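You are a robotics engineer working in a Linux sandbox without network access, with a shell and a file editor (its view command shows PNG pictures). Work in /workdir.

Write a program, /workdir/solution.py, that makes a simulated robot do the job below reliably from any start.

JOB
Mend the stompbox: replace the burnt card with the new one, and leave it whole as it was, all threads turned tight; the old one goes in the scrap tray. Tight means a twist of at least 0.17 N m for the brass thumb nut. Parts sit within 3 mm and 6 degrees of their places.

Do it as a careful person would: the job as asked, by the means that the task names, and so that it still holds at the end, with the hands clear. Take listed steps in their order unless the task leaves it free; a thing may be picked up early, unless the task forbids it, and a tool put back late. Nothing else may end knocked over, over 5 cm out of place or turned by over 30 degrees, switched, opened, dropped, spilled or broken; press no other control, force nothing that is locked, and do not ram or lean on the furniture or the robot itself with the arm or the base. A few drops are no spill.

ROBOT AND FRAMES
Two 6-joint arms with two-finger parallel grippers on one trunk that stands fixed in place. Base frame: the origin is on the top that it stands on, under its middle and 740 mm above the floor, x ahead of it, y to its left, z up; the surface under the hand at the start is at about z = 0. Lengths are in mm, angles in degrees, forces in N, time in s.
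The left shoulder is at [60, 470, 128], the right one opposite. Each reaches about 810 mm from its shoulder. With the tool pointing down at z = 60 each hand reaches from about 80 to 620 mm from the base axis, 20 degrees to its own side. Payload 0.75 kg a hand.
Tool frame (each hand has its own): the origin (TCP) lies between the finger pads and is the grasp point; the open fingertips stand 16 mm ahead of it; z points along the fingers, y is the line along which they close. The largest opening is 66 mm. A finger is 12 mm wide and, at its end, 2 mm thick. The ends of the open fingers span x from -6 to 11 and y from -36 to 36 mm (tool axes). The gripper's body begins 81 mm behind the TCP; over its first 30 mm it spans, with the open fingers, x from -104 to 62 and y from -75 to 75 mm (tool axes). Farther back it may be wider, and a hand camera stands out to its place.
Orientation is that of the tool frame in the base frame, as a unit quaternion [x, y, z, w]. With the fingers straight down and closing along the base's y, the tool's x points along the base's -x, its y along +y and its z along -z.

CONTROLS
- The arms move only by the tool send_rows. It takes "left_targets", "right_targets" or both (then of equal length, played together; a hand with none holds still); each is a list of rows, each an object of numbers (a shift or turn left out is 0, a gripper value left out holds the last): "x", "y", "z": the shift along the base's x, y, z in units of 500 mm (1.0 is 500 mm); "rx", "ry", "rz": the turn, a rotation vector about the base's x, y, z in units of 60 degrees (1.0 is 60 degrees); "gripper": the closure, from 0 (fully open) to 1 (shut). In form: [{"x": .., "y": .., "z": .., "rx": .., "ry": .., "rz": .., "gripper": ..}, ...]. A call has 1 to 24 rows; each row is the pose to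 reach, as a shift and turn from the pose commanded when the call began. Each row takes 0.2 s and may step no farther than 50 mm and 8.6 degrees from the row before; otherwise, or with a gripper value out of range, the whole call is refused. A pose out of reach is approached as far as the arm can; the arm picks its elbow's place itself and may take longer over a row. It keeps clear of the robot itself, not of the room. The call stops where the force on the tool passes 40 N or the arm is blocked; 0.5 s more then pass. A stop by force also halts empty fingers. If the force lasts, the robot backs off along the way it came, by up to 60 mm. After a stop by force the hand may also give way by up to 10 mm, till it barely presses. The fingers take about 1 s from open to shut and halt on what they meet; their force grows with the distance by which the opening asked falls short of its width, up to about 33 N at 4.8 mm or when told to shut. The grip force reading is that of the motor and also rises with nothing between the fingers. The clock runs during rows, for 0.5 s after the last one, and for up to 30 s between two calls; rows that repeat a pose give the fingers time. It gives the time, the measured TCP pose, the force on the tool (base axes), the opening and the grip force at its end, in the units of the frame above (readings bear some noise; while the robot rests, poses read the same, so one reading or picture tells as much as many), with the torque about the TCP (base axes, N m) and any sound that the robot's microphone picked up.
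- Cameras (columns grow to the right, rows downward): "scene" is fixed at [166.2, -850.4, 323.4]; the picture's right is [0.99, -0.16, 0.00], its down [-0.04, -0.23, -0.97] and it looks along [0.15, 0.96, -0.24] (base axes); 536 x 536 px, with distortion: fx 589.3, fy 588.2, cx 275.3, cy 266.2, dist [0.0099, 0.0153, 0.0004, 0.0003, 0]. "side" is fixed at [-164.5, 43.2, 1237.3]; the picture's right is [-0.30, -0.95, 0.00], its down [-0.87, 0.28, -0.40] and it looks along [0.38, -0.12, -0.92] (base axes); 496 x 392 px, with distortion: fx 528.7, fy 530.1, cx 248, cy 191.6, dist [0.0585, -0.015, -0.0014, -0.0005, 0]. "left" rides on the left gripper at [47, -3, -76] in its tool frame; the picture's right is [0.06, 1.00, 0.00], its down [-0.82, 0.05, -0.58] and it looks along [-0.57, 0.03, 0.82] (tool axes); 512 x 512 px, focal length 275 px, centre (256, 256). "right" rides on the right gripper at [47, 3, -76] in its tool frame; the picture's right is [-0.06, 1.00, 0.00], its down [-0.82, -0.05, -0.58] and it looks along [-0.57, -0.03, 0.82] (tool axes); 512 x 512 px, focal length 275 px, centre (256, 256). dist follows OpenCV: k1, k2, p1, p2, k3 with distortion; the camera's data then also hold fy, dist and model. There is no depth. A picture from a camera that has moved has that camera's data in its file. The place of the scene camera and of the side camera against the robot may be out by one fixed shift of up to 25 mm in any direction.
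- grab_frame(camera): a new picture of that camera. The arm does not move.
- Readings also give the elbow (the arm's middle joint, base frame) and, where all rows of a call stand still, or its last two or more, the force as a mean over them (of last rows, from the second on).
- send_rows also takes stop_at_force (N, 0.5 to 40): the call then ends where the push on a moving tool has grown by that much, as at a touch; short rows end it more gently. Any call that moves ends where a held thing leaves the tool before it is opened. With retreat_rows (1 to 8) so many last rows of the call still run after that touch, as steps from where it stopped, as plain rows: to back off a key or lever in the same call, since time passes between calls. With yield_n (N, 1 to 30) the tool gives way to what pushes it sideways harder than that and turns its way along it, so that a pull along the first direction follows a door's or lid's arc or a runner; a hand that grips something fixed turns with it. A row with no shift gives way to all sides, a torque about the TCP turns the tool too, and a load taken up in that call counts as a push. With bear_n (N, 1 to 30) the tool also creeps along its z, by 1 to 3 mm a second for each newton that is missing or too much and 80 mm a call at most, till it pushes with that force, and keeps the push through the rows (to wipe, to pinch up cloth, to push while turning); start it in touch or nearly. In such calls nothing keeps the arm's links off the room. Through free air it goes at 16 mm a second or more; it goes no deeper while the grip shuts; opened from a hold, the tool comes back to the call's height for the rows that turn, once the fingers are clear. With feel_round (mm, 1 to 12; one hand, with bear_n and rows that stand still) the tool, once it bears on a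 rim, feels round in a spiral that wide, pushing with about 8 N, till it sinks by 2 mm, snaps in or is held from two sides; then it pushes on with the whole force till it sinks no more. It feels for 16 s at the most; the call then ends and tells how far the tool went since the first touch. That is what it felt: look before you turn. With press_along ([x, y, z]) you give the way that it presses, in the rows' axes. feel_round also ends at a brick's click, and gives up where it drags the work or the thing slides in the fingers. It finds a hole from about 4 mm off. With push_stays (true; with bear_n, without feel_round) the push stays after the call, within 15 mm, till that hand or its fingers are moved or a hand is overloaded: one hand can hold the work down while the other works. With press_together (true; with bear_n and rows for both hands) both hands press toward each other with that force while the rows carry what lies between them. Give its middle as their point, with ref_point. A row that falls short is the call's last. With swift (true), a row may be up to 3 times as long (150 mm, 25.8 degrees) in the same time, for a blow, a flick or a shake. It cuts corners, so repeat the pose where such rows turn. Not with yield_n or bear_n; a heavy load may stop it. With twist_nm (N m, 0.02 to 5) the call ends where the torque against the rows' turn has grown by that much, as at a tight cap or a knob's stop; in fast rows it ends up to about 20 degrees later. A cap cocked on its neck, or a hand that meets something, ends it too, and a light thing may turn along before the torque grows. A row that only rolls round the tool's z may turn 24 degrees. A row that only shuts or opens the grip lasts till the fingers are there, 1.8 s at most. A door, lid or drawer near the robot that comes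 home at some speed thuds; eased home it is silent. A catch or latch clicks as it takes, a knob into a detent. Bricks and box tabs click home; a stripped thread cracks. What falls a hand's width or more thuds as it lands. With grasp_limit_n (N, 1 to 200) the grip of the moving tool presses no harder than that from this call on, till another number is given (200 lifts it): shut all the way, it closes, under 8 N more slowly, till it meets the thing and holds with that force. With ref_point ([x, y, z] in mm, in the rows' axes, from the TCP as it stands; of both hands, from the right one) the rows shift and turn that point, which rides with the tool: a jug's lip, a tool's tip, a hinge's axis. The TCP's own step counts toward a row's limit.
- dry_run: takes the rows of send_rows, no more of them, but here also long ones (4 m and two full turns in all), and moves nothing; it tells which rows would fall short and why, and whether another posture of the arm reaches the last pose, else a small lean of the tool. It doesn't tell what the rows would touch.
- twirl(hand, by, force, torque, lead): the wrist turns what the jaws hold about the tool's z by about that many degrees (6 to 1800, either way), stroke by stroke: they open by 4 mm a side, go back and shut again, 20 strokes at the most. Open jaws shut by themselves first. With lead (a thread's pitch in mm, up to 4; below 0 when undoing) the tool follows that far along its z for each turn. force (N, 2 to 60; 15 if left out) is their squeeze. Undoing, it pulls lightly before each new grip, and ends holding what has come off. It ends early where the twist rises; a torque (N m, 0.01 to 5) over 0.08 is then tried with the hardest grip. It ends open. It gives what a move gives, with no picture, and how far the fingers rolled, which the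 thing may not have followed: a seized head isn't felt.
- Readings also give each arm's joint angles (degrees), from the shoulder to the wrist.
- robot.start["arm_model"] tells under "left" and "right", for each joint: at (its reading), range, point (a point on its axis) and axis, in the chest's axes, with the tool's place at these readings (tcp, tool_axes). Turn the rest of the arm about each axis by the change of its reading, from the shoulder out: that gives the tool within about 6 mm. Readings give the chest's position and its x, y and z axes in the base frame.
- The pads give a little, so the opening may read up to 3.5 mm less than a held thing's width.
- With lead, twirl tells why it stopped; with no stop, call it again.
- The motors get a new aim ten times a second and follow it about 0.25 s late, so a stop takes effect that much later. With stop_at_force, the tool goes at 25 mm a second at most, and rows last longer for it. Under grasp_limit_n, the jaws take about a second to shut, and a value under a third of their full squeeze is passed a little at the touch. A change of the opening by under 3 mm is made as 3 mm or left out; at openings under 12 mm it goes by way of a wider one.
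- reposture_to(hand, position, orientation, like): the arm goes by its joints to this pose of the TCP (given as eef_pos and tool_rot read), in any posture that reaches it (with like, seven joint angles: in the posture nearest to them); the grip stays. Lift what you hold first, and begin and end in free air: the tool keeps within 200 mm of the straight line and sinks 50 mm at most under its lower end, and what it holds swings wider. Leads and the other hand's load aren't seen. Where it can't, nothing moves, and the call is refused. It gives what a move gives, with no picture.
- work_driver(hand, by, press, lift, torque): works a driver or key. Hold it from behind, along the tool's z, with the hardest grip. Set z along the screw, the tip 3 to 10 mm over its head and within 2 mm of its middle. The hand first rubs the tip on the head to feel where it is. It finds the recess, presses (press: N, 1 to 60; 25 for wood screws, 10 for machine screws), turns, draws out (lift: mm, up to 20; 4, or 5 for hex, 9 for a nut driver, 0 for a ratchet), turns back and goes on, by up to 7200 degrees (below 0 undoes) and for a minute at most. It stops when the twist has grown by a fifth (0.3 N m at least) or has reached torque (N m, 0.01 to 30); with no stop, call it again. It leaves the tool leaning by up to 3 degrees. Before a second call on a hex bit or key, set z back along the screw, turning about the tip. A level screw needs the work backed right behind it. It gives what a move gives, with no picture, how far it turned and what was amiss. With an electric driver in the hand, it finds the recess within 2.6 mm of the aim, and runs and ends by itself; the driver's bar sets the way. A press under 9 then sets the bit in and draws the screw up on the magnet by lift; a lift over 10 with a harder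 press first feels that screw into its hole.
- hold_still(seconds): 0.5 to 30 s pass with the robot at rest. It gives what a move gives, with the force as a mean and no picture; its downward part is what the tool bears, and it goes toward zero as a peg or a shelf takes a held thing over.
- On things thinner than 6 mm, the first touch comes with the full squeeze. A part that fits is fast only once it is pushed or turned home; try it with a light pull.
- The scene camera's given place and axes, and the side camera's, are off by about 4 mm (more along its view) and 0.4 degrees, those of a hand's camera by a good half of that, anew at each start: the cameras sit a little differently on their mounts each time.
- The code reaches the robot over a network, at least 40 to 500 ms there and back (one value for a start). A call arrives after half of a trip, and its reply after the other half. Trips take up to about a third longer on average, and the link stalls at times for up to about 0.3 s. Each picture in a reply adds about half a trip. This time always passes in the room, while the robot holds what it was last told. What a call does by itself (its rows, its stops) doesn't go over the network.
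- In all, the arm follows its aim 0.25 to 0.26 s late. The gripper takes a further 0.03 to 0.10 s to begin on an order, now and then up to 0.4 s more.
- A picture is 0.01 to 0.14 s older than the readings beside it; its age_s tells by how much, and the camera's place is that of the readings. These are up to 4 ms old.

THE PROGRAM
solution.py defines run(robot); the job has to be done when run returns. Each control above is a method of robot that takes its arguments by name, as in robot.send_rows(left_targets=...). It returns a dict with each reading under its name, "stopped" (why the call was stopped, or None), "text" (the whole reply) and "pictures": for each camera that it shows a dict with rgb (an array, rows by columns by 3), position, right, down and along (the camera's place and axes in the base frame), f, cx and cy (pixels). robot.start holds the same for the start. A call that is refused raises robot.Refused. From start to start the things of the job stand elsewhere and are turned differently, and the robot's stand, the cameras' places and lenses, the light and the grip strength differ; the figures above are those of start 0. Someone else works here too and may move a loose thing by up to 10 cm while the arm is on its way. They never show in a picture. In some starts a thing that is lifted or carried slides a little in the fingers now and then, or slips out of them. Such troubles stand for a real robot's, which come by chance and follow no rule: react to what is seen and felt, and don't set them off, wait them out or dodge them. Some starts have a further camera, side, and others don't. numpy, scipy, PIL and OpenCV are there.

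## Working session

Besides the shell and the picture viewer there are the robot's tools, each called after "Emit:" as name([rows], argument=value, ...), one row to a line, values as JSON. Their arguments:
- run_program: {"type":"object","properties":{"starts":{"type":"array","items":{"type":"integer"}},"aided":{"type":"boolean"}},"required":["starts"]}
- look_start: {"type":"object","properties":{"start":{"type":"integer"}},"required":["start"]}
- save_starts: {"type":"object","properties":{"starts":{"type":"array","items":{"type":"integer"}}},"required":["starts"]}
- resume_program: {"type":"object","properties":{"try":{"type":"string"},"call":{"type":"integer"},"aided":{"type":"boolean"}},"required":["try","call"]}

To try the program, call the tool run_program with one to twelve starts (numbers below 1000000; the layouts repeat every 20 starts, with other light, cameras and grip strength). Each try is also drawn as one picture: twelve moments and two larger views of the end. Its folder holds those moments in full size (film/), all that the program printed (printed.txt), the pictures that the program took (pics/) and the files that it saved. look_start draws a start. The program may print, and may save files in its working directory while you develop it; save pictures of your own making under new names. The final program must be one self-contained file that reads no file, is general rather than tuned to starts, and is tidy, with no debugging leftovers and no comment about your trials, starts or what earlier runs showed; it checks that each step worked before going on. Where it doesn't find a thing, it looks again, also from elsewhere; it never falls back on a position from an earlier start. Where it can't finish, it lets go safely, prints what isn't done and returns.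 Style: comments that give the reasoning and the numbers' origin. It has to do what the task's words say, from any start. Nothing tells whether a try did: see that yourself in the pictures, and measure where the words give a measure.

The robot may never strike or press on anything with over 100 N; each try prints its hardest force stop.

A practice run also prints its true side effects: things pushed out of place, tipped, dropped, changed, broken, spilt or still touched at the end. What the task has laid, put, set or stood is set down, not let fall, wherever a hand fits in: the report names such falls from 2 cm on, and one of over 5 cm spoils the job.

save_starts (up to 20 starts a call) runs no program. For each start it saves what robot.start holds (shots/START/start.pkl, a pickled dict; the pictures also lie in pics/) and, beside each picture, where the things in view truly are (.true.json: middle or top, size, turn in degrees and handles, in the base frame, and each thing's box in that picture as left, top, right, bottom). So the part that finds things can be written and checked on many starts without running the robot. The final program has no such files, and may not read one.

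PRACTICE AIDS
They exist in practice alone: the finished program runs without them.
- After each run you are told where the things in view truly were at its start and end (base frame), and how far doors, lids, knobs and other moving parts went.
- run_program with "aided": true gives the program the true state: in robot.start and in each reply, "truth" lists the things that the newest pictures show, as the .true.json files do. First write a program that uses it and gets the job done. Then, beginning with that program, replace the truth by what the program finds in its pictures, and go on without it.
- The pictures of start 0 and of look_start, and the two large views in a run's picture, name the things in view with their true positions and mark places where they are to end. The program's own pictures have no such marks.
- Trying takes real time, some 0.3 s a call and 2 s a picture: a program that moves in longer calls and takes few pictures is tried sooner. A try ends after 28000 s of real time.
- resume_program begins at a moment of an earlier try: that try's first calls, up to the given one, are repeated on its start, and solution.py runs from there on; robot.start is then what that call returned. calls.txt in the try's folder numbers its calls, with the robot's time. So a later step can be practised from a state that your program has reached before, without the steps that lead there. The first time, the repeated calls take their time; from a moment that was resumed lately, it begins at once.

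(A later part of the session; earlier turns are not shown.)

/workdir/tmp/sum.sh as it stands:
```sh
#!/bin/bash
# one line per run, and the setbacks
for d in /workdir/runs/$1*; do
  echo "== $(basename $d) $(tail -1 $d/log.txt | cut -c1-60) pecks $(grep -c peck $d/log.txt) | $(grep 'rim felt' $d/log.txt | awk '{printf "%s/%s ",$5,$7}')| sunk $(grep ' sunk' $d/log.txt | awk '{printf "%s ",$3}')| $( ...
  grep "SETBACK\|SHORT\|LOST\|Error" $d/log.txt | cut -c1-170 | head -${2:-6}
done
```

Emit:
run_program(starts=[0,2,4,5,6,12,13,14,15,17], aided=true)

```text
start 0: the program ran to its end; ended at 807 s after 509 calls; force stops 0; side effects: none; picture: runs/032_start0/film.png
truly, at the start (base frame, mm): stompbox middle [238.0, -70.0, 29.0], turned -42.0 degrees; stompbox cover middle [260.0, -45.0, 28.0], turned -42.0 degrees; new card middle [344.0, 157.0, 22.0], turned -94.0 degrees; brass thumb nut middle [219.0, -8.0, 55.0], turned -42.0 degrees; brass thumb nut middle [302.0, -83.0, 55.0], turned -42.0 degrees; scrap tray top [361.0, -273.0, 4.0], turned -73.0 degrees; spares board middle [332.0, 158.0, 8.0], turned -94.0 degrees; scrap tray middle [361.0, -273.0, 13.0], turned -73.0 degrees; stompbox leaflet middle [633.0, -27.0, 133.0], turned -85.0 degrees; blue synth plug middle [320.0, -506.0, 7.0], turned -90.0 degrees; blue synth plug middle [320.0, -531.0, 7.0], turned -90.0 degrees; blue synth lead middle [436.0, -518.0, 2.0]; green synth plug middle [320.0, -552.0, 7.0], turned -90.0 degrees; green synth plug middle [320.0, -577.0, 7.0], turned -90.0 degrees; green synth lead middle [436.0, -564.0, 2.0]; red synth plug middle [320.0, 405.0, 7.0], turned -90.0 degrees
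truly, at the end (base frame, mm): stompbox middle [237.0, -69.0, 29.0], turned -43.0 degrees; stompbox cover middle [259.0, -46.0, 28.0], turned -42.0 degrees; new card middle [259.0, -45.0, 22.0], turned -43.0 degrees; brass thumb nut middle [181.0, 66.0, 9.0], turned -167.0 degrees; brass thumb nut middle [372.0, -123.0, 9.0], turned -168.0 degrees; burnt card middle [371.0, -289.0, 17.0], turned -76.0 degrees; scrap tray top [361.0, -273.0, 4.0], turned -73.0 degrees; red synth plug middle [320.0, 405.0, 7.0], turned -90.0 degrees; red synth plug middle [320.0, 430.0, 7.0], turned -90.0 degrees; scrap tray middle [361.0, -273.0, 13.0], turned -73.0 degrees; yellow synth plug middle [320.0, 452.0, 7.0], turned -90.0 degrees; yellow synth plug middle [320.0, 476.0, 7.0], turned -90.0 degrees; purple synth plug middle [320.0, 498.0, 7.0], turned -90.0 degrees; spares board middle [332.0, 158.0, 8.0], turned -94.0 degrees; blue synth plug middle [320.0, -506.0, 7.0], turned -90.0 degrees; purple synth plug middle [320.0, 522.0, 7.0], turned -90.0 degrees
Setback: the cover didn't meet its seat at the height that the pictures gave.
Setback: the cover didn't meet its seat at the height that the pictures gave.
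Setback: the cover didn't meet its seat at the height that the pictures gave.
Setback: the cover didn't meet its seat at the height that the pictures gave.
Setback: the cover didn't meet its seat at the height that the pictures gave.
Not done: put the cover back; tighten the first nut; tighten the second nut.

start 2: the program ran to its end; ended at 890 s after 519 calls; force stops 0; side effects: none; picture: runs/032_start2/film.png
truly, at the start (base frame, mm): stompbox middle [190.0, -7.0, 29.0], turned -94.0 degrees; stompbox cover middle [223.0, -9.0, 28.0], turned -94.0 degrees; new card middle [308.0, 237.0, 22.0], turned -54.0 degrees; brass thumb nut middle [227.0, 47.0, 55.0], turned -94.0 degrees; brass thumb nut middle [219.0, -65.0, 55.0], turned -94.0 degrees; scrap tray top [313.0, -199.0, 4.0], turned -74.0 degrees; scrap tray middle [313.0, -199.0, 13.0], turned -74.0 degrees; spares board middle [298.0, 230.0, 8.0], turned -54.0 degrees; stompbox leaflet middle [591.0, -22.0, 133.0], turned -87.0 degrees; blue synth plug middle [270.0, -456.0, 7.0], turned -90.0 degrees; red synth plug middle [270.0, 455.0, 7.0], turned -90.0 degrees; blue synth lead middle [386.0, -468.0, 2.0]; red synth lead middle [386.0, 468.0, 2.0]; blue synth plug middle [270.0, -481.0, 7.0], turned -90.0 degrees; red synth plug middle [270.0, 480.0, 7.0], turned -90.0 degrees; green synth plug middle [270.0, -502.0, 7.0], turned -90.0 degrees
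truly, at the end (base frame, mm): stompbox middle [186.0, -1.0, 29.0], turned -91.0 degrees; stompbox cover middle [220.0, -3.0, 28.0], turned -91.0 degrees; new card middle [219.0, -2.0, 22.0], turned -91.0 degrees; brass thumb nut middle [220.0, 54.0, 55.0], turned 111.0 degrees; brass thumb nut middle [218.0, -58.0, 55.0], turned 115.0 degrees; burnt card middle [318.0, -196.0, 17.0], turned -73.0 degrees; scrap tray top [313.0, -198.0, 4.0], turned -74.0 degrees; spares board middle [298.0, 230.0, 8.0], turned -54.0 degrees; red synth plug middle [270.0, 455.0, 7.0], turned -90.0 degrees; blue synth plug middle [270.0, -456.0, 7.0], turned -90.0 degrees; red synth plug middle [270.0, 480.0, 7.0], turned -90.0 degrees; blue synth plug middle [270.0, -481.0, 7.0], turned -90.0 degrees; scrap tray middle [313.0, -198.0, 13.0], turned -74.0 degrees; yellow synth plug middle [270.0, 502.0, 7.0], turned -90.0 degrees; green synth plug middle [270.0, -502.0, 7.0], turned -90.0 degrees; yellow synth plug middle [270.0, 526.0, 7.0], turned -90.0 degrees
The stompbox is mended.

start 4: the program ran to its end; ended at 992 s after 523 calls; force stops 0; side effects: none; picture: runs/032_start4/film.png
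truly, at the start (base frame, mm): stompbox middle [163.0, 19.0, 29.0], turned -55.0 degrees; stompbox cover middle [190.0, 37.0, 28.0], turned -55.0 degrees; new card middle [300.0, 208.0, 22.0], turned -97.0 degrees; brass thumb nut middle [158.0, 83.0, 55.0], turned -55.0 degrees; brass thumb nut middle [222.0, -9.0, 55.0], turned -55.0 degrees; scrap tray top [313.0, -190.0, 4.0], turned -86.0 degrees; spares board middle [288.0, 210.0, 8.0], turned -97.0 degrees; scrap tray middle [313.0, -190.0, 13.0], turned -86.0 degrees; stompbox leaflet middle [562.0, -13.0, 133.0], turned -78.0 degrees; red synth plug middle [270.0, 456.0, 7.0], turned -90.0 degrees; red synth lead middle [386.0, 468.0, 2.0]; red synth plug middle [270.0, 480.0, 7.0], turned -90.0 degrees; yellow synth plug middle [270.0, 502.0, 7.0], turned -90.0 degrees; yellow synth lead middle [386.0, 515.0, 2.0]; yellow synth plug middle [270.0, 527.0, 7.0], turned -90.0 degrees; purple synth plug middle [270.0, 548.0, 7.0], turned -90.0 degrees
truly, at the end (base frame, mm): stompbox middle [163.0, 18.0, 29.0], turned -57.0 degrees; stompbox cover middle [192.0, 36.0, 28.0], turned -57.0 degrees; new card middle [190.0, 36.0, 22.0], turned -57.0 degrees; brass thumb nut middle [160.0, 83.0, 55.0], turned 139.0 degrees; brass thumb nut middle [221.0, -11.0, 55.0], turned 133.0 degrees; burnt card middle [318.0, -191.0, 17.0], turned -88.0 degrees; scrap tray top [313.0, -190.0, 4.0], turned -86.0 degrees; red synth plug middle [270.0, 456.0, 7.0], turned -90.0 degrees; spares board middle [288.0, 210.0, 8.0], turned -97.0 degrees; blue synth plug middle [270.0, -455.0, 7.0], turned -90.0 degrees; red synth plug middle [270.0, 480.0, 7.0], turned -90.0 degrees; blue synth plug middle [270.0, -481.0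, 7.0], turned -90.0 degrees; scrap tray middle [313.0, -190.0, 13.0], turned -86.0 degrees; yellow synth plug middle [270.0, 502.0, 7.0], turned -90.0 degrees; green synth plug middle [270.0, -501.0, 7.0], turned -90.0 degrees; yellow synth plug middle [270.0, 527.0, 7.0], turned -90.0 degrees
The stompbox is mended.

start 5: the program ran to its end; ended at 678 s after 323 calls; force stops 0; side effects: none; picture: runs/032_start5/film.png
truly, at the start (base frame, mm): stompbox middle [205.0, 20.0, 29.0], turned -148.0 degrees; stompbox cover middle [223.0, -8.0, 28.0], turned -148.0 degrees; new card middle [355.0, 235.0, 22.0], turned -96.0 degrees; brass thumb nut middle [270.0, 22.0, 55.0], turned -148.0 degrees; brass thumb nut middle [176.0, -38.0, 55.0], turned -148.0 degrees; scrap tray top [345.0, -234.0, 4.0], turned -94.0 degrees; spares board middle [343.0, 236.0, 8.0], turned -96.0 degrees; scrap tray middle [345.0, -234.0, 13.0], turned -94.0 degrees; stompbox leaflet middle [618.0, 18.0, 133.0], turned -79.0 degrees; blue synth plug middle [320.0, -456.0, 7.0], turned -90.0 degrees; red synth plug middle [320.0, 455.0, 7.0], turned -90.0 degrees; blue synth plug middle [320.0, -481.0, 7.0], turned -90.0 degrees; blue synth lead middle [436.0, -468.0, 2.0]; red synth plug middle [320.0, 480.0, 7.0], turned -90.0 degrees; red synth lead middle [436.0, 468.0, 2.0]; green synth plug middle [320.0, -502.0, 7.0], turned -90.0 degrees
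truly, at the end (base frame, mm): stompbox middle [205.0, 30.0, 29.0], turned -147.0 degrees; stompbox cover middle [222.0, 2.0, 28.0], turned -147.0 degrees; new card middle [223.0, 2.0, 22.0], turned -147.0 degrees; brass thumb nut middle [348.0, 52.0, 9.0], turned 77.0 degrees; brass thumb nut middle [154.0, 131.0, 9.0], turned 86.0 degrees; burnt card middle [354.0, -236.0, 17.0], turned -97.0 degrees; scrap tray top [345.0, -234.0, 4.0], turned -94.0 degrees; spares board middle [343.0, 236.0, 8.0], turned -96.0 degrees; blue synth plug middle [320.0, -456.0, 7.0], turned -90.0 degrees; scrap tray middle [345.0, -234.0, 13.0], turned -94.0 degrees; stompbox leaflet middle [618.0, 18.0, 133.0], turned -79.0 degrees; blue synth plug middle [320.0, -481.0, 7.0], turned -90.0 degrees; green synth plug middle [320.0, -502.0, 7.0], turned -90.0 degrees; green synth plug middle [320.0, -527.0, 7.0], turned -90.0 degrees; white synth plug middle [320.0, -548.0, 7.0], turned -90.0 degrees; white synth plug middle [320.0, -573.0, 7.0], turned -90.0 degrees
Setback: the thumb nut slipped out of the fingers.
Setback: the left hand met something on its way.
Setback: the left hand met something on its way.
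326, in run
    try: _run(ROBOT[0])
         ~~~~^^^^^^^^^^
  File "solution.py", line 1283, in run
    Job(robot).run()
    ~~~~~~~~~~~~~~^^
  File "solution.py", line 1274, in run
    while steps and self.attempt(steps[0][1]):
                    ~~~~~~~~~~~~^^^^^^^^^^^^^
  File "solution.py", line 1255, in attempt
    self.clear_up()
    ~~~~~~~~~~~~~^^
  File "solution.py", line 1242, in clear_up
    self.rescue(part)
    ~~~~~~~~~~~^^^^^^
  File "solution.py", line 1249, in rescue
    raise SystemError('no rescue yet')  #D
    ^^^^^^^^^^^^^^^^^^^^^^^^^^^^^^^^^^
SystemError: no rescue yet

start 6: the program ran to its end; ended at 1268 s after 705 calls; force stops 0; side effects: none; picture: runs/032_start6/film.png
truly, at the start (base frame, mm): stompbox middle [356.0, -21.0, 29.0], turned -66.0 degrees; stompbox cover middle [386.0, -8.0, 28.0], turned -66.0 degrees; new card middle [309.0, 230.0, 22.0], turned -79.0 degrees; brass thumb nut middle [363.0, 43.0, 55.0], turned -66.0 degrees; brass thumb nut middle [409.0, -59.0, 55.0], turned -66.0 degrees; scrap tray top [290.0, -231.0, 4.0], turned -121.0 degrees; spares board middle [297.0, 228.0, 8.0], turned -79.0 degrees; scrap tray middle [290.0, -231.0, 13.0], turned -121.0 degrees; stompbox leaflet middle [575.0, 3.0, 133.0], turned -92.0 degrees; blue synth plug middle [270.0, -456.0, 7.0], turned -90.0 degrees; blue synth lead middle [386.0, -468.0, 2.0]; blue synth plug middle [270.0, -481.0, 7.0], turned -90.0 degrees; red synth plug middle [270.0, 455.0, 7.0], turned -90.0 degrees; red synth lead middle [386.0, 468.0, 2.0]; green synth plug middle [270.0, -502.0, 7.0], turned -90.0 degrees; red synth plug middle [270.0, 480.0, 7.0], turned -90.0 degrees
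truly, at the end (base frame, mm): stompbox middle [350.0, -30.0, 29.0], turned -68.0 degrees; stompbox cover middle [381.0, -16.0, 28.0], turned -68.0 degrees; new card middle [380.0, -18.0, 22.0], turned -68.0 degrees; brass thumb nut middle [359.0, 34.0, 55.0], turned 146.0 degrees; brass thumb nut middle [401.0, -70.0, 55.0], turned 140.0 degrees; burnt card middle [292.0, -234.0, 17.0], turned 56.0 degrees; scrap tray top [290.0, -231.0, 4.0], turned -121.0 degrees; scrap tray middle [290.0, -231.0, 13.0], turned -121.0 degrees; blue synth plug middle [270.0, -456.0, 7.0], turned -90.0 degrees; spares board middle [297.0, 228.0, 8.0], turned -79.0 degrees; red synth plug middle [270.0, 455.0, 7.0], turned -90.0 degrees; blue synth plug middle [270.0, -481.0, 7.0], turned -90.0 degrees; red synth plug middle [270.0, 480.0, 7.0], turned -90.0 degrees; green synth plug middle [270.0, -502.0, 7.0], turned -90.0 degrees; yellow synth plug middle [270.0, 502.0, 7.0], turned -90.0 degrees; green synth plug middle [270.0, -527.0, 7.0], turned -90.0 degrees
Setback: the thumb nut won't go into its place.
The stompbox is mended.

start 12: the program ran to its end; ended at 1053 s after 651 calls; force stops 0; side effects: none; picture: runs/032_start12/film.png
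truly, at the start (base frame, mm): stompbox middle [391.0, -18.0, 29.0], turned -97.0 degrees; stompbox cover middle [423.0, -22.0, 28.0], turned -97.0 degrees; new card middle [362.0, 165.0, 22.0], turned -96.0 degrees; brass thumb nut middle [430.0, 34.0, 55.0], turned -97.0 degrees; brass thumb nut middle [417.0, -77.0, 55.0], turned -97.0 degrees; scrap tray top [361.0, -231.0, 4.0], turned -107.0 degrees; scrap tray middle [361.0, -231.0, 13.0], turned -107.0 degrees; spares board middle [350.0, 166.0, 8.0], turned -96.0 degrees; stompbox leaflet middle [614.0, -67.0, 133.0], turned -93.0 degrees; red synth plug middle [320.0, 405.0, 7.0], turned -90.0 degrees; red synth plug middle [320.0, 430.0, 7.0], turned -90.0 degrees; red synth lead middle [436.0, 418.0, 2.0]; yellow synth plug middle [320.0, 452.0, 7.0], turned -90.0 degrees; blue synth plug middle [320.0, -506.0, 7.0], turned -90.0 degrees; yellow synth plug middle [320.0, 476.0, 7.0], turned -90.0 degrees; yellow synth lead middle [436.0, 464.0, 2.0]
truly, at the end (base frame, mm): stompbox middle [384.0, -18.0, 29.0], turned -99.0 degrees; stompbox cover middle [418.0, -23.0, 28.0], turned -99.0 degrees; new card middle [417.0, -24.0, 22.0], turned -99.0 degrees; brass thumb nut middle [426.0, 32.0, 55.0], turned -36.0 degrees; brass thumb nut middle [408.0, -79.0, 55.0], turned 57.0 degrees; burnt card middle [364.0, -247.0, 17.0], turned -105.0 degrees; scrap tray top [362.0, -231.0, 4.0], turned -107.0 degrees; red synth plug middle [320.0, 405.0, 7.0], turned -90.0 degrees; red synth plug middle [320.0, 430.0, 7.0], turned -90.0 degrees; yellow synth plug middle [320.0, 452.0, 7.0], turned -90.0 degrees; yellow synth plug middle [320.0, 476.0, 7.0], turned -90.0 degrees; scrap tray middle [362.0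, -231.0, 13.0], turned -107.0 degrees; purple synth plug middle [320.0, 498.0, 7.0], turned -90.0 degrees; blue synth plug middle [320.0, -506.0, 7.0], turned -90.0 degrees; purple synth plug middle [320.0, 522.0, 7.0], turned -90.0 degrees; spares board middle [350.0, 166.0, 8.0], turned -96.0 degrees
The stompbox is mended.

start 13: the program ran to its end; ended at 1203 s after 604 calls; force stops 0; side effects: none; picture: runs/032_start13/film.png
truly, at the start (base frame, mm): stompbox middle [359.0, 25.0, 29.0], turned -61.0 degrees; stompbox cover middle [388.0, 41.0, 28.0], turned -61.0 degrees; new card middle [306.0, 229.0, 22.0], turned -81.0 degrees; brass thumb nut middle [361.0, 90.0, 55.0], turned -61.0 degrees; brass thumb nut middle [415.0, -9.0, 55.0], turned -61.0 degrees; scrap tray top [313.0, -226.0, 4.0], turned -81.0 degrees; spares board middle [294.0, 227.0, 8.0], turned -81.0 degrees; scrap tray middle [313.0, -226.0, 13.0], turned -81.0 degrees; stompbox leaflet middle [590.0, -29.0, 133.0], turned -96.0 degrees; red synth plug middle [270.0, 456.0, 7.0], turned -90.0 degrees; red synth lead middle [386.0, 468.0, 2.0]; blue synth plug middle [270.0, -455.0, 7.0], turned -90.0 degrees; yellow synth lead middle [386.0, 515.0, 2.0]
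truly, at the end (base frame, mm): stompbox middle [360.0, 21.0, 29.0], turned -66.0 degrees; stompbox cover middle [391.0, 34.0, 28.0], turned -67.0 degrees; new card middle [390.0, 35.0, 22.0], turned -67.0 degrees; brass thumb nut middle [368.0, 86.0, 55.0], turned 130.0 degrees; brass thumb nut middle [413.0, -16.0, 61.0], turned -14.0 degrees; burnt card middle [312.0, -223.0, 17.0], turned 102.0 degrees; scrap tray top [313.0, -226.0, 4.0], turned -81.0 degrees; blue synth plug middle [270.0, -455.0, 7.0], turned -90.0 degrees; scrap tray middle [313.0, -226.0, 13.0], turned -81.0 degrees; blue synth plug middle [270.0, -481.0, 7.0], turned -90.0 degrees; spares board middle [294.0, 227.0, 8.0], turned -81.0 degrees; red synth plug middle [270.0, 456.0, 7.0], turned -90.0 degrees; green synth plug middle [270.0, -501.0, 7.0], turned -90.0 degrees; green synth plug middle [270.0, -527.0, 7.0], turned -90.0 degrees; white synth plug middle [270.0, -547.0, 7.0], turned -90.0 degrees; blue synth lead middle [386.0, -468.0, 2.0]
Setback: the scrap tray can't be made out where it was.
Setback: the left hand met something on its way.
Setback: the left hand met something on its way.
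Setback: the left hand met something on its way.
Setback: the thumb nut binds before it is down.
Setback: the left hand met something on its way.
try: _run(ROBOT[0])
         ~~~~^^^^^^^^^^
  File "solution.py", line 1283, in run
    Job(robot).run()
    ~~~~~~~~~~~~~~^^
  File "solution.py", line 1277, in run
    self.use(None)
    ~~~~~~~~^^^^^^
  File "solution.py", line 894, in use
    other.travel(rest, opening=66)
    ~~~~~~~~~~~~^^^^^^^^^^^^^^^^^^
  File "solution.py", line 688, in travel
    self.go(lifted(T), opening=opening)
    ~~~~~~~^^^^^^^^^^^^^^^^^^^^^^^^^^^^
  File "solution.py", line 675, in go
    raise Setback(f'the {self.side} hand met something on its way')
<run_path>.Setback: the left hand met something on its way

start 14: the program ran to its end; ended at 1158 s after 634 calls; force stops 0; side effects: none; picture: runs/032_start14/film.png
truly, at the start (base frame, mm): stompbox middle [229.0, 8.0, 29.0], turned -158.0 degrees; stompbox cover middle [241.0, -23.0, 28.0], turned -158.0 degrees; new card middle [303.0, 211.0, 22.0], turned -83.0 degrees; brass thumb nut middle [293.0, -2.0, 55.0], turned -158.0 degrees; brass thumb nut middle [189.0, -44.0, 55.0], turned -158.0 degrees; scrap tray top [306.0, -233.0, 4.0], turned -102.0 degrees; spares board middle [291.0, 209.0, 8.0], turned -83.0 degrees; scrap tray middle [306.0, -233.0, 13.0], turned -102.0 degrees; stompbox leaflet middle [575.0, -10.0, 133.0], turned -95.0 degrees; blue synth plug middle [270.0, -456.0, 7.0], turned -90.0 degrees; blue synth lead middle [386.0, -468.0, 2.0]; blue synth plug middle [270.0, -481.0, 7.0], turned -90.0 degrees; red synth plug middle [270.0, 455.0, 7.0], turned -90.0 degrees; red synth lead middle [386.0, 468.0, 2.0]; green synth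 plug middle [270.0, -502.0, 7.0], turned -90.0 degrees; red synth plug middle [270.0, 480.0, 7.0], turned -90.0 degrees
truly, at the end (base frame, mm): stompbox middle [225.0, 18.0, 29.0], turned -160.0 degrees; stompbox cover middle [237.0, -12.0, 28.0], turned -160.0 degrees; new card middle [236.0, -13.0, 22.0], turned -160.0 degrees; brass thumb nut middle [289.0, 6.0, 55.0], turned 36.0 degrees; brass thumb nut middle [183.0, -32.0, 55.0], turned 32.0 degrees; burnt card middle [306.0, -223.0, 17.0], turned -104.0 degrees; scrap tray top [306.0, -233.0, 4.0], turned -102.0 degrees; blue synth plug middle [270.0, -456.0, 7.0], turned -90.0 degrees; scrap tray middle [306.0, -233.0, 13.0], turned -102.0 degrees; spares board middle [291.0, 209.0, 8.0], turned -83.0 degrees; red synth plug middle [270.0, 455.0, 7.0], turned -90.0 degrees; blue synth plug middle [270.0, -481.0, 7.0], turned -90.0 degrees; red synth plug middle [270.0, 480.0, 7.0], turned -90.0 degrees; green synth plug middle [270.0, -502.0, 7.0], turned -90.0 degrees; yellow synth plug middle [270.0, 502.0, 7.0], turned -90.0 degrees; green synth plug middle [270.0, -527.0, 7.0], turned -90.0 degrees
Setback: the thumb nut won't go into its place.
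The stompbox is mended.

start 15: the program ran to its end; ended at 410 s after 215 calls; force stops 0; side effects: none; picture: runs/032_start15/film.png
truly, at the start (base frame, mm): stompbox middle [312.0, 25.0, 29.0], turned -122.0 degrees; stompbox cover middle [340.0, 8.0, 28.0], turned -122.0 degrees; new card middle [296.0, 227.0, 22.0], turned -98.0 degrees; brass thumb nut middle [370.0, 56.0, 55.0], turned -122.0 degrees; brass thumb nut middle [311.0, -40.0, 55.0], turned -122.0 degrees; scrap tray top [295.0, -219.0, 4.0], turned -97.0 degrees; scrap tray middle [295.0, -219.0, 13.0], turned -97.0 degrees; spares board middle [284.0, 229.0, 8.0], turned -98.0 degrees; stompbox leaflet middle [563.0, 24.0, 133.0], turned -92.0 degrees; blue synth plug middle [270.0, -456.0, 7.0], turned -90.0 degrees; red synth plug middle [270.0, 455.0, 7.0], turned -90.0 degrees; blue synth lead middle [386.0, -468.0, 2.0]; blue synth plug middle [270.0, -481.0, 7.0], turned -90.0 degrees; red synth lead middle [386.0, 468.0, 2.0]; green synth plug middle [270.0, -502.0, 7.0], turned -90.0 degrees
truly, at the end (base frame, mm): stompbox middle [313.0, 22.0, 29.0], turned -123.0 degrees; stompbox cover middle [111.0, 152.0, 19.0], turned -114.0 degrees; new card middle [296.0, 227.0, 22.0], turned -98.0 degrees; brass thumb nut middle [214.0, 105.0, 9.0], turned 114.0 degrees; brass thumb nut middle [223.0, -82.0, 9.0], turned 102.0 degrees; burnt card middle [339.0, 5.0, 22.0], turned -124.0 degrees; scrap tray top [295.0, -219.0, 4.0], turned -97.0 degrees; spares board middle [284.0, 229.0, 8.0], turned -98.0 degrees; blue synth plug middle [270.0, -456.0, 7.0], turned -90.0 degrees; scrap tray middle [295.0, -219.0, 13.0], turned -97.0 degrees; red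 synth plug middle [270.0, 455.0, 7.0], turned -90.0 degrees; blue synth plug middle [270.0, -481.0, 7.0], turned -90.0 degrees; green synth plug middle [270.0, -502.0, 7.0], turned -90.0 degrees; green synth plug middle [270.0, -527.0, 7.0], turned -90.0 degrees; white synth plug middle [270.0, -548.0, 7.0], turned -90.0 degrees; blue synth lead middle [386.0, -468.0, 2.0]
Setback: the right hand met something on its way.
Setback: the stompbox was lost from sight.
Setback: the stompbox was lost from sight.
Setback: the stompbox was lost from sight.
Setback: the stompbox was lost from sight.
Not done: put the burnt card in the tray; plug in the new card; put the cover back; tighten the first nut; tighten the second nut.

start 17: the program ran to its end; ended at 640 s after 311 calls; force stops 0; side effects: none; picture: runs/032_start17/film.png
truly, at the start (base frame, mm): stompbox middle [184.0, 3.0, 29.0], turned -38.0 degrees; stompbox cover middle [204.0, 29.0, 28.0], turned -38.0 degrees; new card middle [297.0, 223.0, 22.0], turned -97.0 degrees; brass thumb nut middle [160.0, 64.0, 55.0], turned -38.0 degrees; brass thumb nut middle [248.0, -6.0, 55.0], turned -38.0 degrees; scrap tray top [294.0, -209.0, 4.0], turned -93.0 degrees; scrap tray middle [294.0, -209.0, 13.0], turned -93.0 degrees; spares board middle [286.0, 224.0, 8.0], turned -97.0 degrees; stompbox leaflet middle [561.0, -31.0, 133.0], turned -105.0 degrees; red synth plug middle [270.0, 455.0, 7.0], turned -90.0 degrees; red synth lead middle [386.0, 468.0, 2.0]; red synth plug middle [270.0, 480.0, 7.0], turned -90.0 degrees; yellow synth plug middle [270.0, 502.0, 7.0], turned -90.0 degrees; yellow synth lead middle [386.0, 514.0, 2.0]; blue synth plug middle [270.0, -456.0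, 7.0], turned -90.0 degrees; yellow synth plug middle [270.0, 526.0, 7.0], turned -90.0 degrees
truly, at the end (base frame, mm): stompbox middle [180.0, -3.0, 29.0], turned -38.0 degrees; stompbox cover middle [200.0, 22.0, 28.0], turned -38.0 degrees; new card middle [200.0, 23.0, 22.0], turned -38.0 degrees; brass thumb nut middle [134.0, 235.0, 9.0], turned -152.0 degrees; brass thumb nut middle [305.0, -65.0, 9.0], turned -161.0 degrees; burnt card middle [292.0, -204.0, 17.0], turned -94.0 degrees; spares board middle [286.0, 224.0, 8.0], turned -97.0 degrees; scrap tray middle [294.0, -209.0, 13.0], turned -93.0 degrees; blue synth plug middle [270.0, -456.0, 7.0], turned -90.0 degrees; blue synth plug middle [270.0, -481.0, 7.0], turned -90.0 degrees; green synth plug middle [270.0, -502.0, 7.0], turned -90.0 degrees; green synth plug middle [270.0, -527.0, 7.0], turned -90.0 degrees; white synth plug middle [270.0, -548.0, 7.0], turned -90.0 degrees; blue synth lead middle [386.0, -468.0, 2.0]; white synth plug middle [270.0, -573.0, 7.0], turned -90.0 degrees; green synth lead middle [386.0, -514.0, 2.0]
Setback: the thumb nut was lost from sight.
Setback: the thumb nut can't be made out where it was.
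326, in run
    try: _run(ROBOT[0])
         ~~~~^^^^^^^^^^
  File "solution.py", line 1283, in run
    Job(robot).run()
    ~~~~~~~~~~~~~~^^
  File "solution.py", line 1274, in run
    while steps and self.attempt(steps[0][1]):
                    ~~~~~~~~~~~~^^^^^^^^^^^^^
  File "solution.py", line 1255, in attempt
    self.clear_up()
    ~~~~~~~~~~~~~^^
  File "solution.py", line 1242, in clear_up
    self.rescue(part)
    ~~~~~~~~~~~^^^^^^
  File "solution.py", line 1249, in rescue
    raise SystemError('no rescue yet')  #D
    ^^^^^^^^^^^^^^^^^^^^^^^^^^^^^^^^^^
SystemError: no rescue yet
```

```bash
cd /workdir; cp -r src bak/src_03; tmp/sum.sh 032 4 | cut -c1-230
```

```text
== 032_start0 509 ===== end cpu 20 t=807 pecks 3 | 6.7/7 0.4/12 1.1/12 0.8/12 2.1/12 1.1/12 | sunk 6.1 | Not done: put the cover back; tighten the first nut; tighten the secon
268 SETBACK the cover didn't meet its seat at the height that the pictures gave
321 SETBACK the cover didn't meet its seat at the height that the pictures gave
378 SETBACK the cover didn't meet its seat at the height that the pictures gave
441 SETBACK the cover didn't meet its seat at the height that the pictures gave
== 032_start12 651 ===== end cpu 16 t=1053 pecks 7 | 6.9/7 13.2/12 11.0/10 9.8/10 | sunk 6.3 12.9 4.3 4.1 | The stompbox is mended.
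== 032_start13 604 ===== end cpu 21 t=1203 pecks 10 | 6.8/7 13.1/12 10.5/10 5.4/10 | sunk 6.7 13.3 4.0 2.8 | 
200 SETBACK the scrap tray can't be made out where it was
478 SETBACK the left hand met something on its way
495 SETBACK the left hand met something on its way
520 SETBACK the left hand met something on its way
== 032_start14 634 ===== end cpu 17 t=1157 pecks 21 | 6.9/7 13.3/12 7.5/10 11.3/10 11.3/10 | sunk 6.6 13.0 4.4 4.0 | The stompbox is mended.
293   #42 LOST TRACK stompbox 0.16 60
387 SETBACK the thumb nut won't go into its place
== 032_start15 215 ===== end cpu 14 t=410 pecks 0 | | sunk | Not done: put the burnt card in the tray; plug in the new card; put th
170 SETBACK the right hand met something on its way
181   #25 LOST TRACK stompbox 0.56 186
181 SETBACK the stompbox was lost from sight
192   #28 LOST TRACK stompbox 0.55 187
== 032_start17 311 ===== end cpu 17 t=639 pecks 3 | 6.6/7 13.4/12 | sunk 6.6 12.9 | 
293   #46 LOST TRACK thumb nut 0.00 0
293 SETBACK the thumb nut was lost from sight
307 SETBACK the thumb nut can't be made out where it was
    raise SystemError('no rescue yet')  #D
== 032_start2 519 ===== end cpu 18 t=890 pecks 6 | 6.7/7 13.3/12 10.5/10 9.7/10 | sunk 6.4 13.0 4.1 4.3 | The stompbox is mended.
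151   #22 LOST TRACK stompbox 0.61 224
155   #23 LOST TRACK stompbox 0.58 199
== 032_start4 523 ===== end cpu 17 t=992 pecks 5 | 6.8/7 13.4/12 13.3/10 10.4/10 | sunk 6.3 13.2 4.4 4.1 | The stompbox is mended.
== 032_start5 323 ===== end cpu 13 t=678 pecks 4 | 6.8/7 15.9/12 | sunk 6.7 13.2 | 
313 SHORT stopped in row 6 (left hand): the held thing left the tool; the commanded pose is now the measured one {}
314 SETBACK the thumb nut slipped out of the fingers
317 SETBACK the left hand met something on its way
319 SETBACK the left hand met something on its way
== 032_start6 705 ===== end cpu 17 t=1268 pecks 25 | 6.9/7 12.9/12 6.2/10 11.1/10 11.2/10 | sunk 6.4 12.8 4.2 4.2 | The stompbox is mended.
445 SETBACK the thumb nut won't go into its place
```

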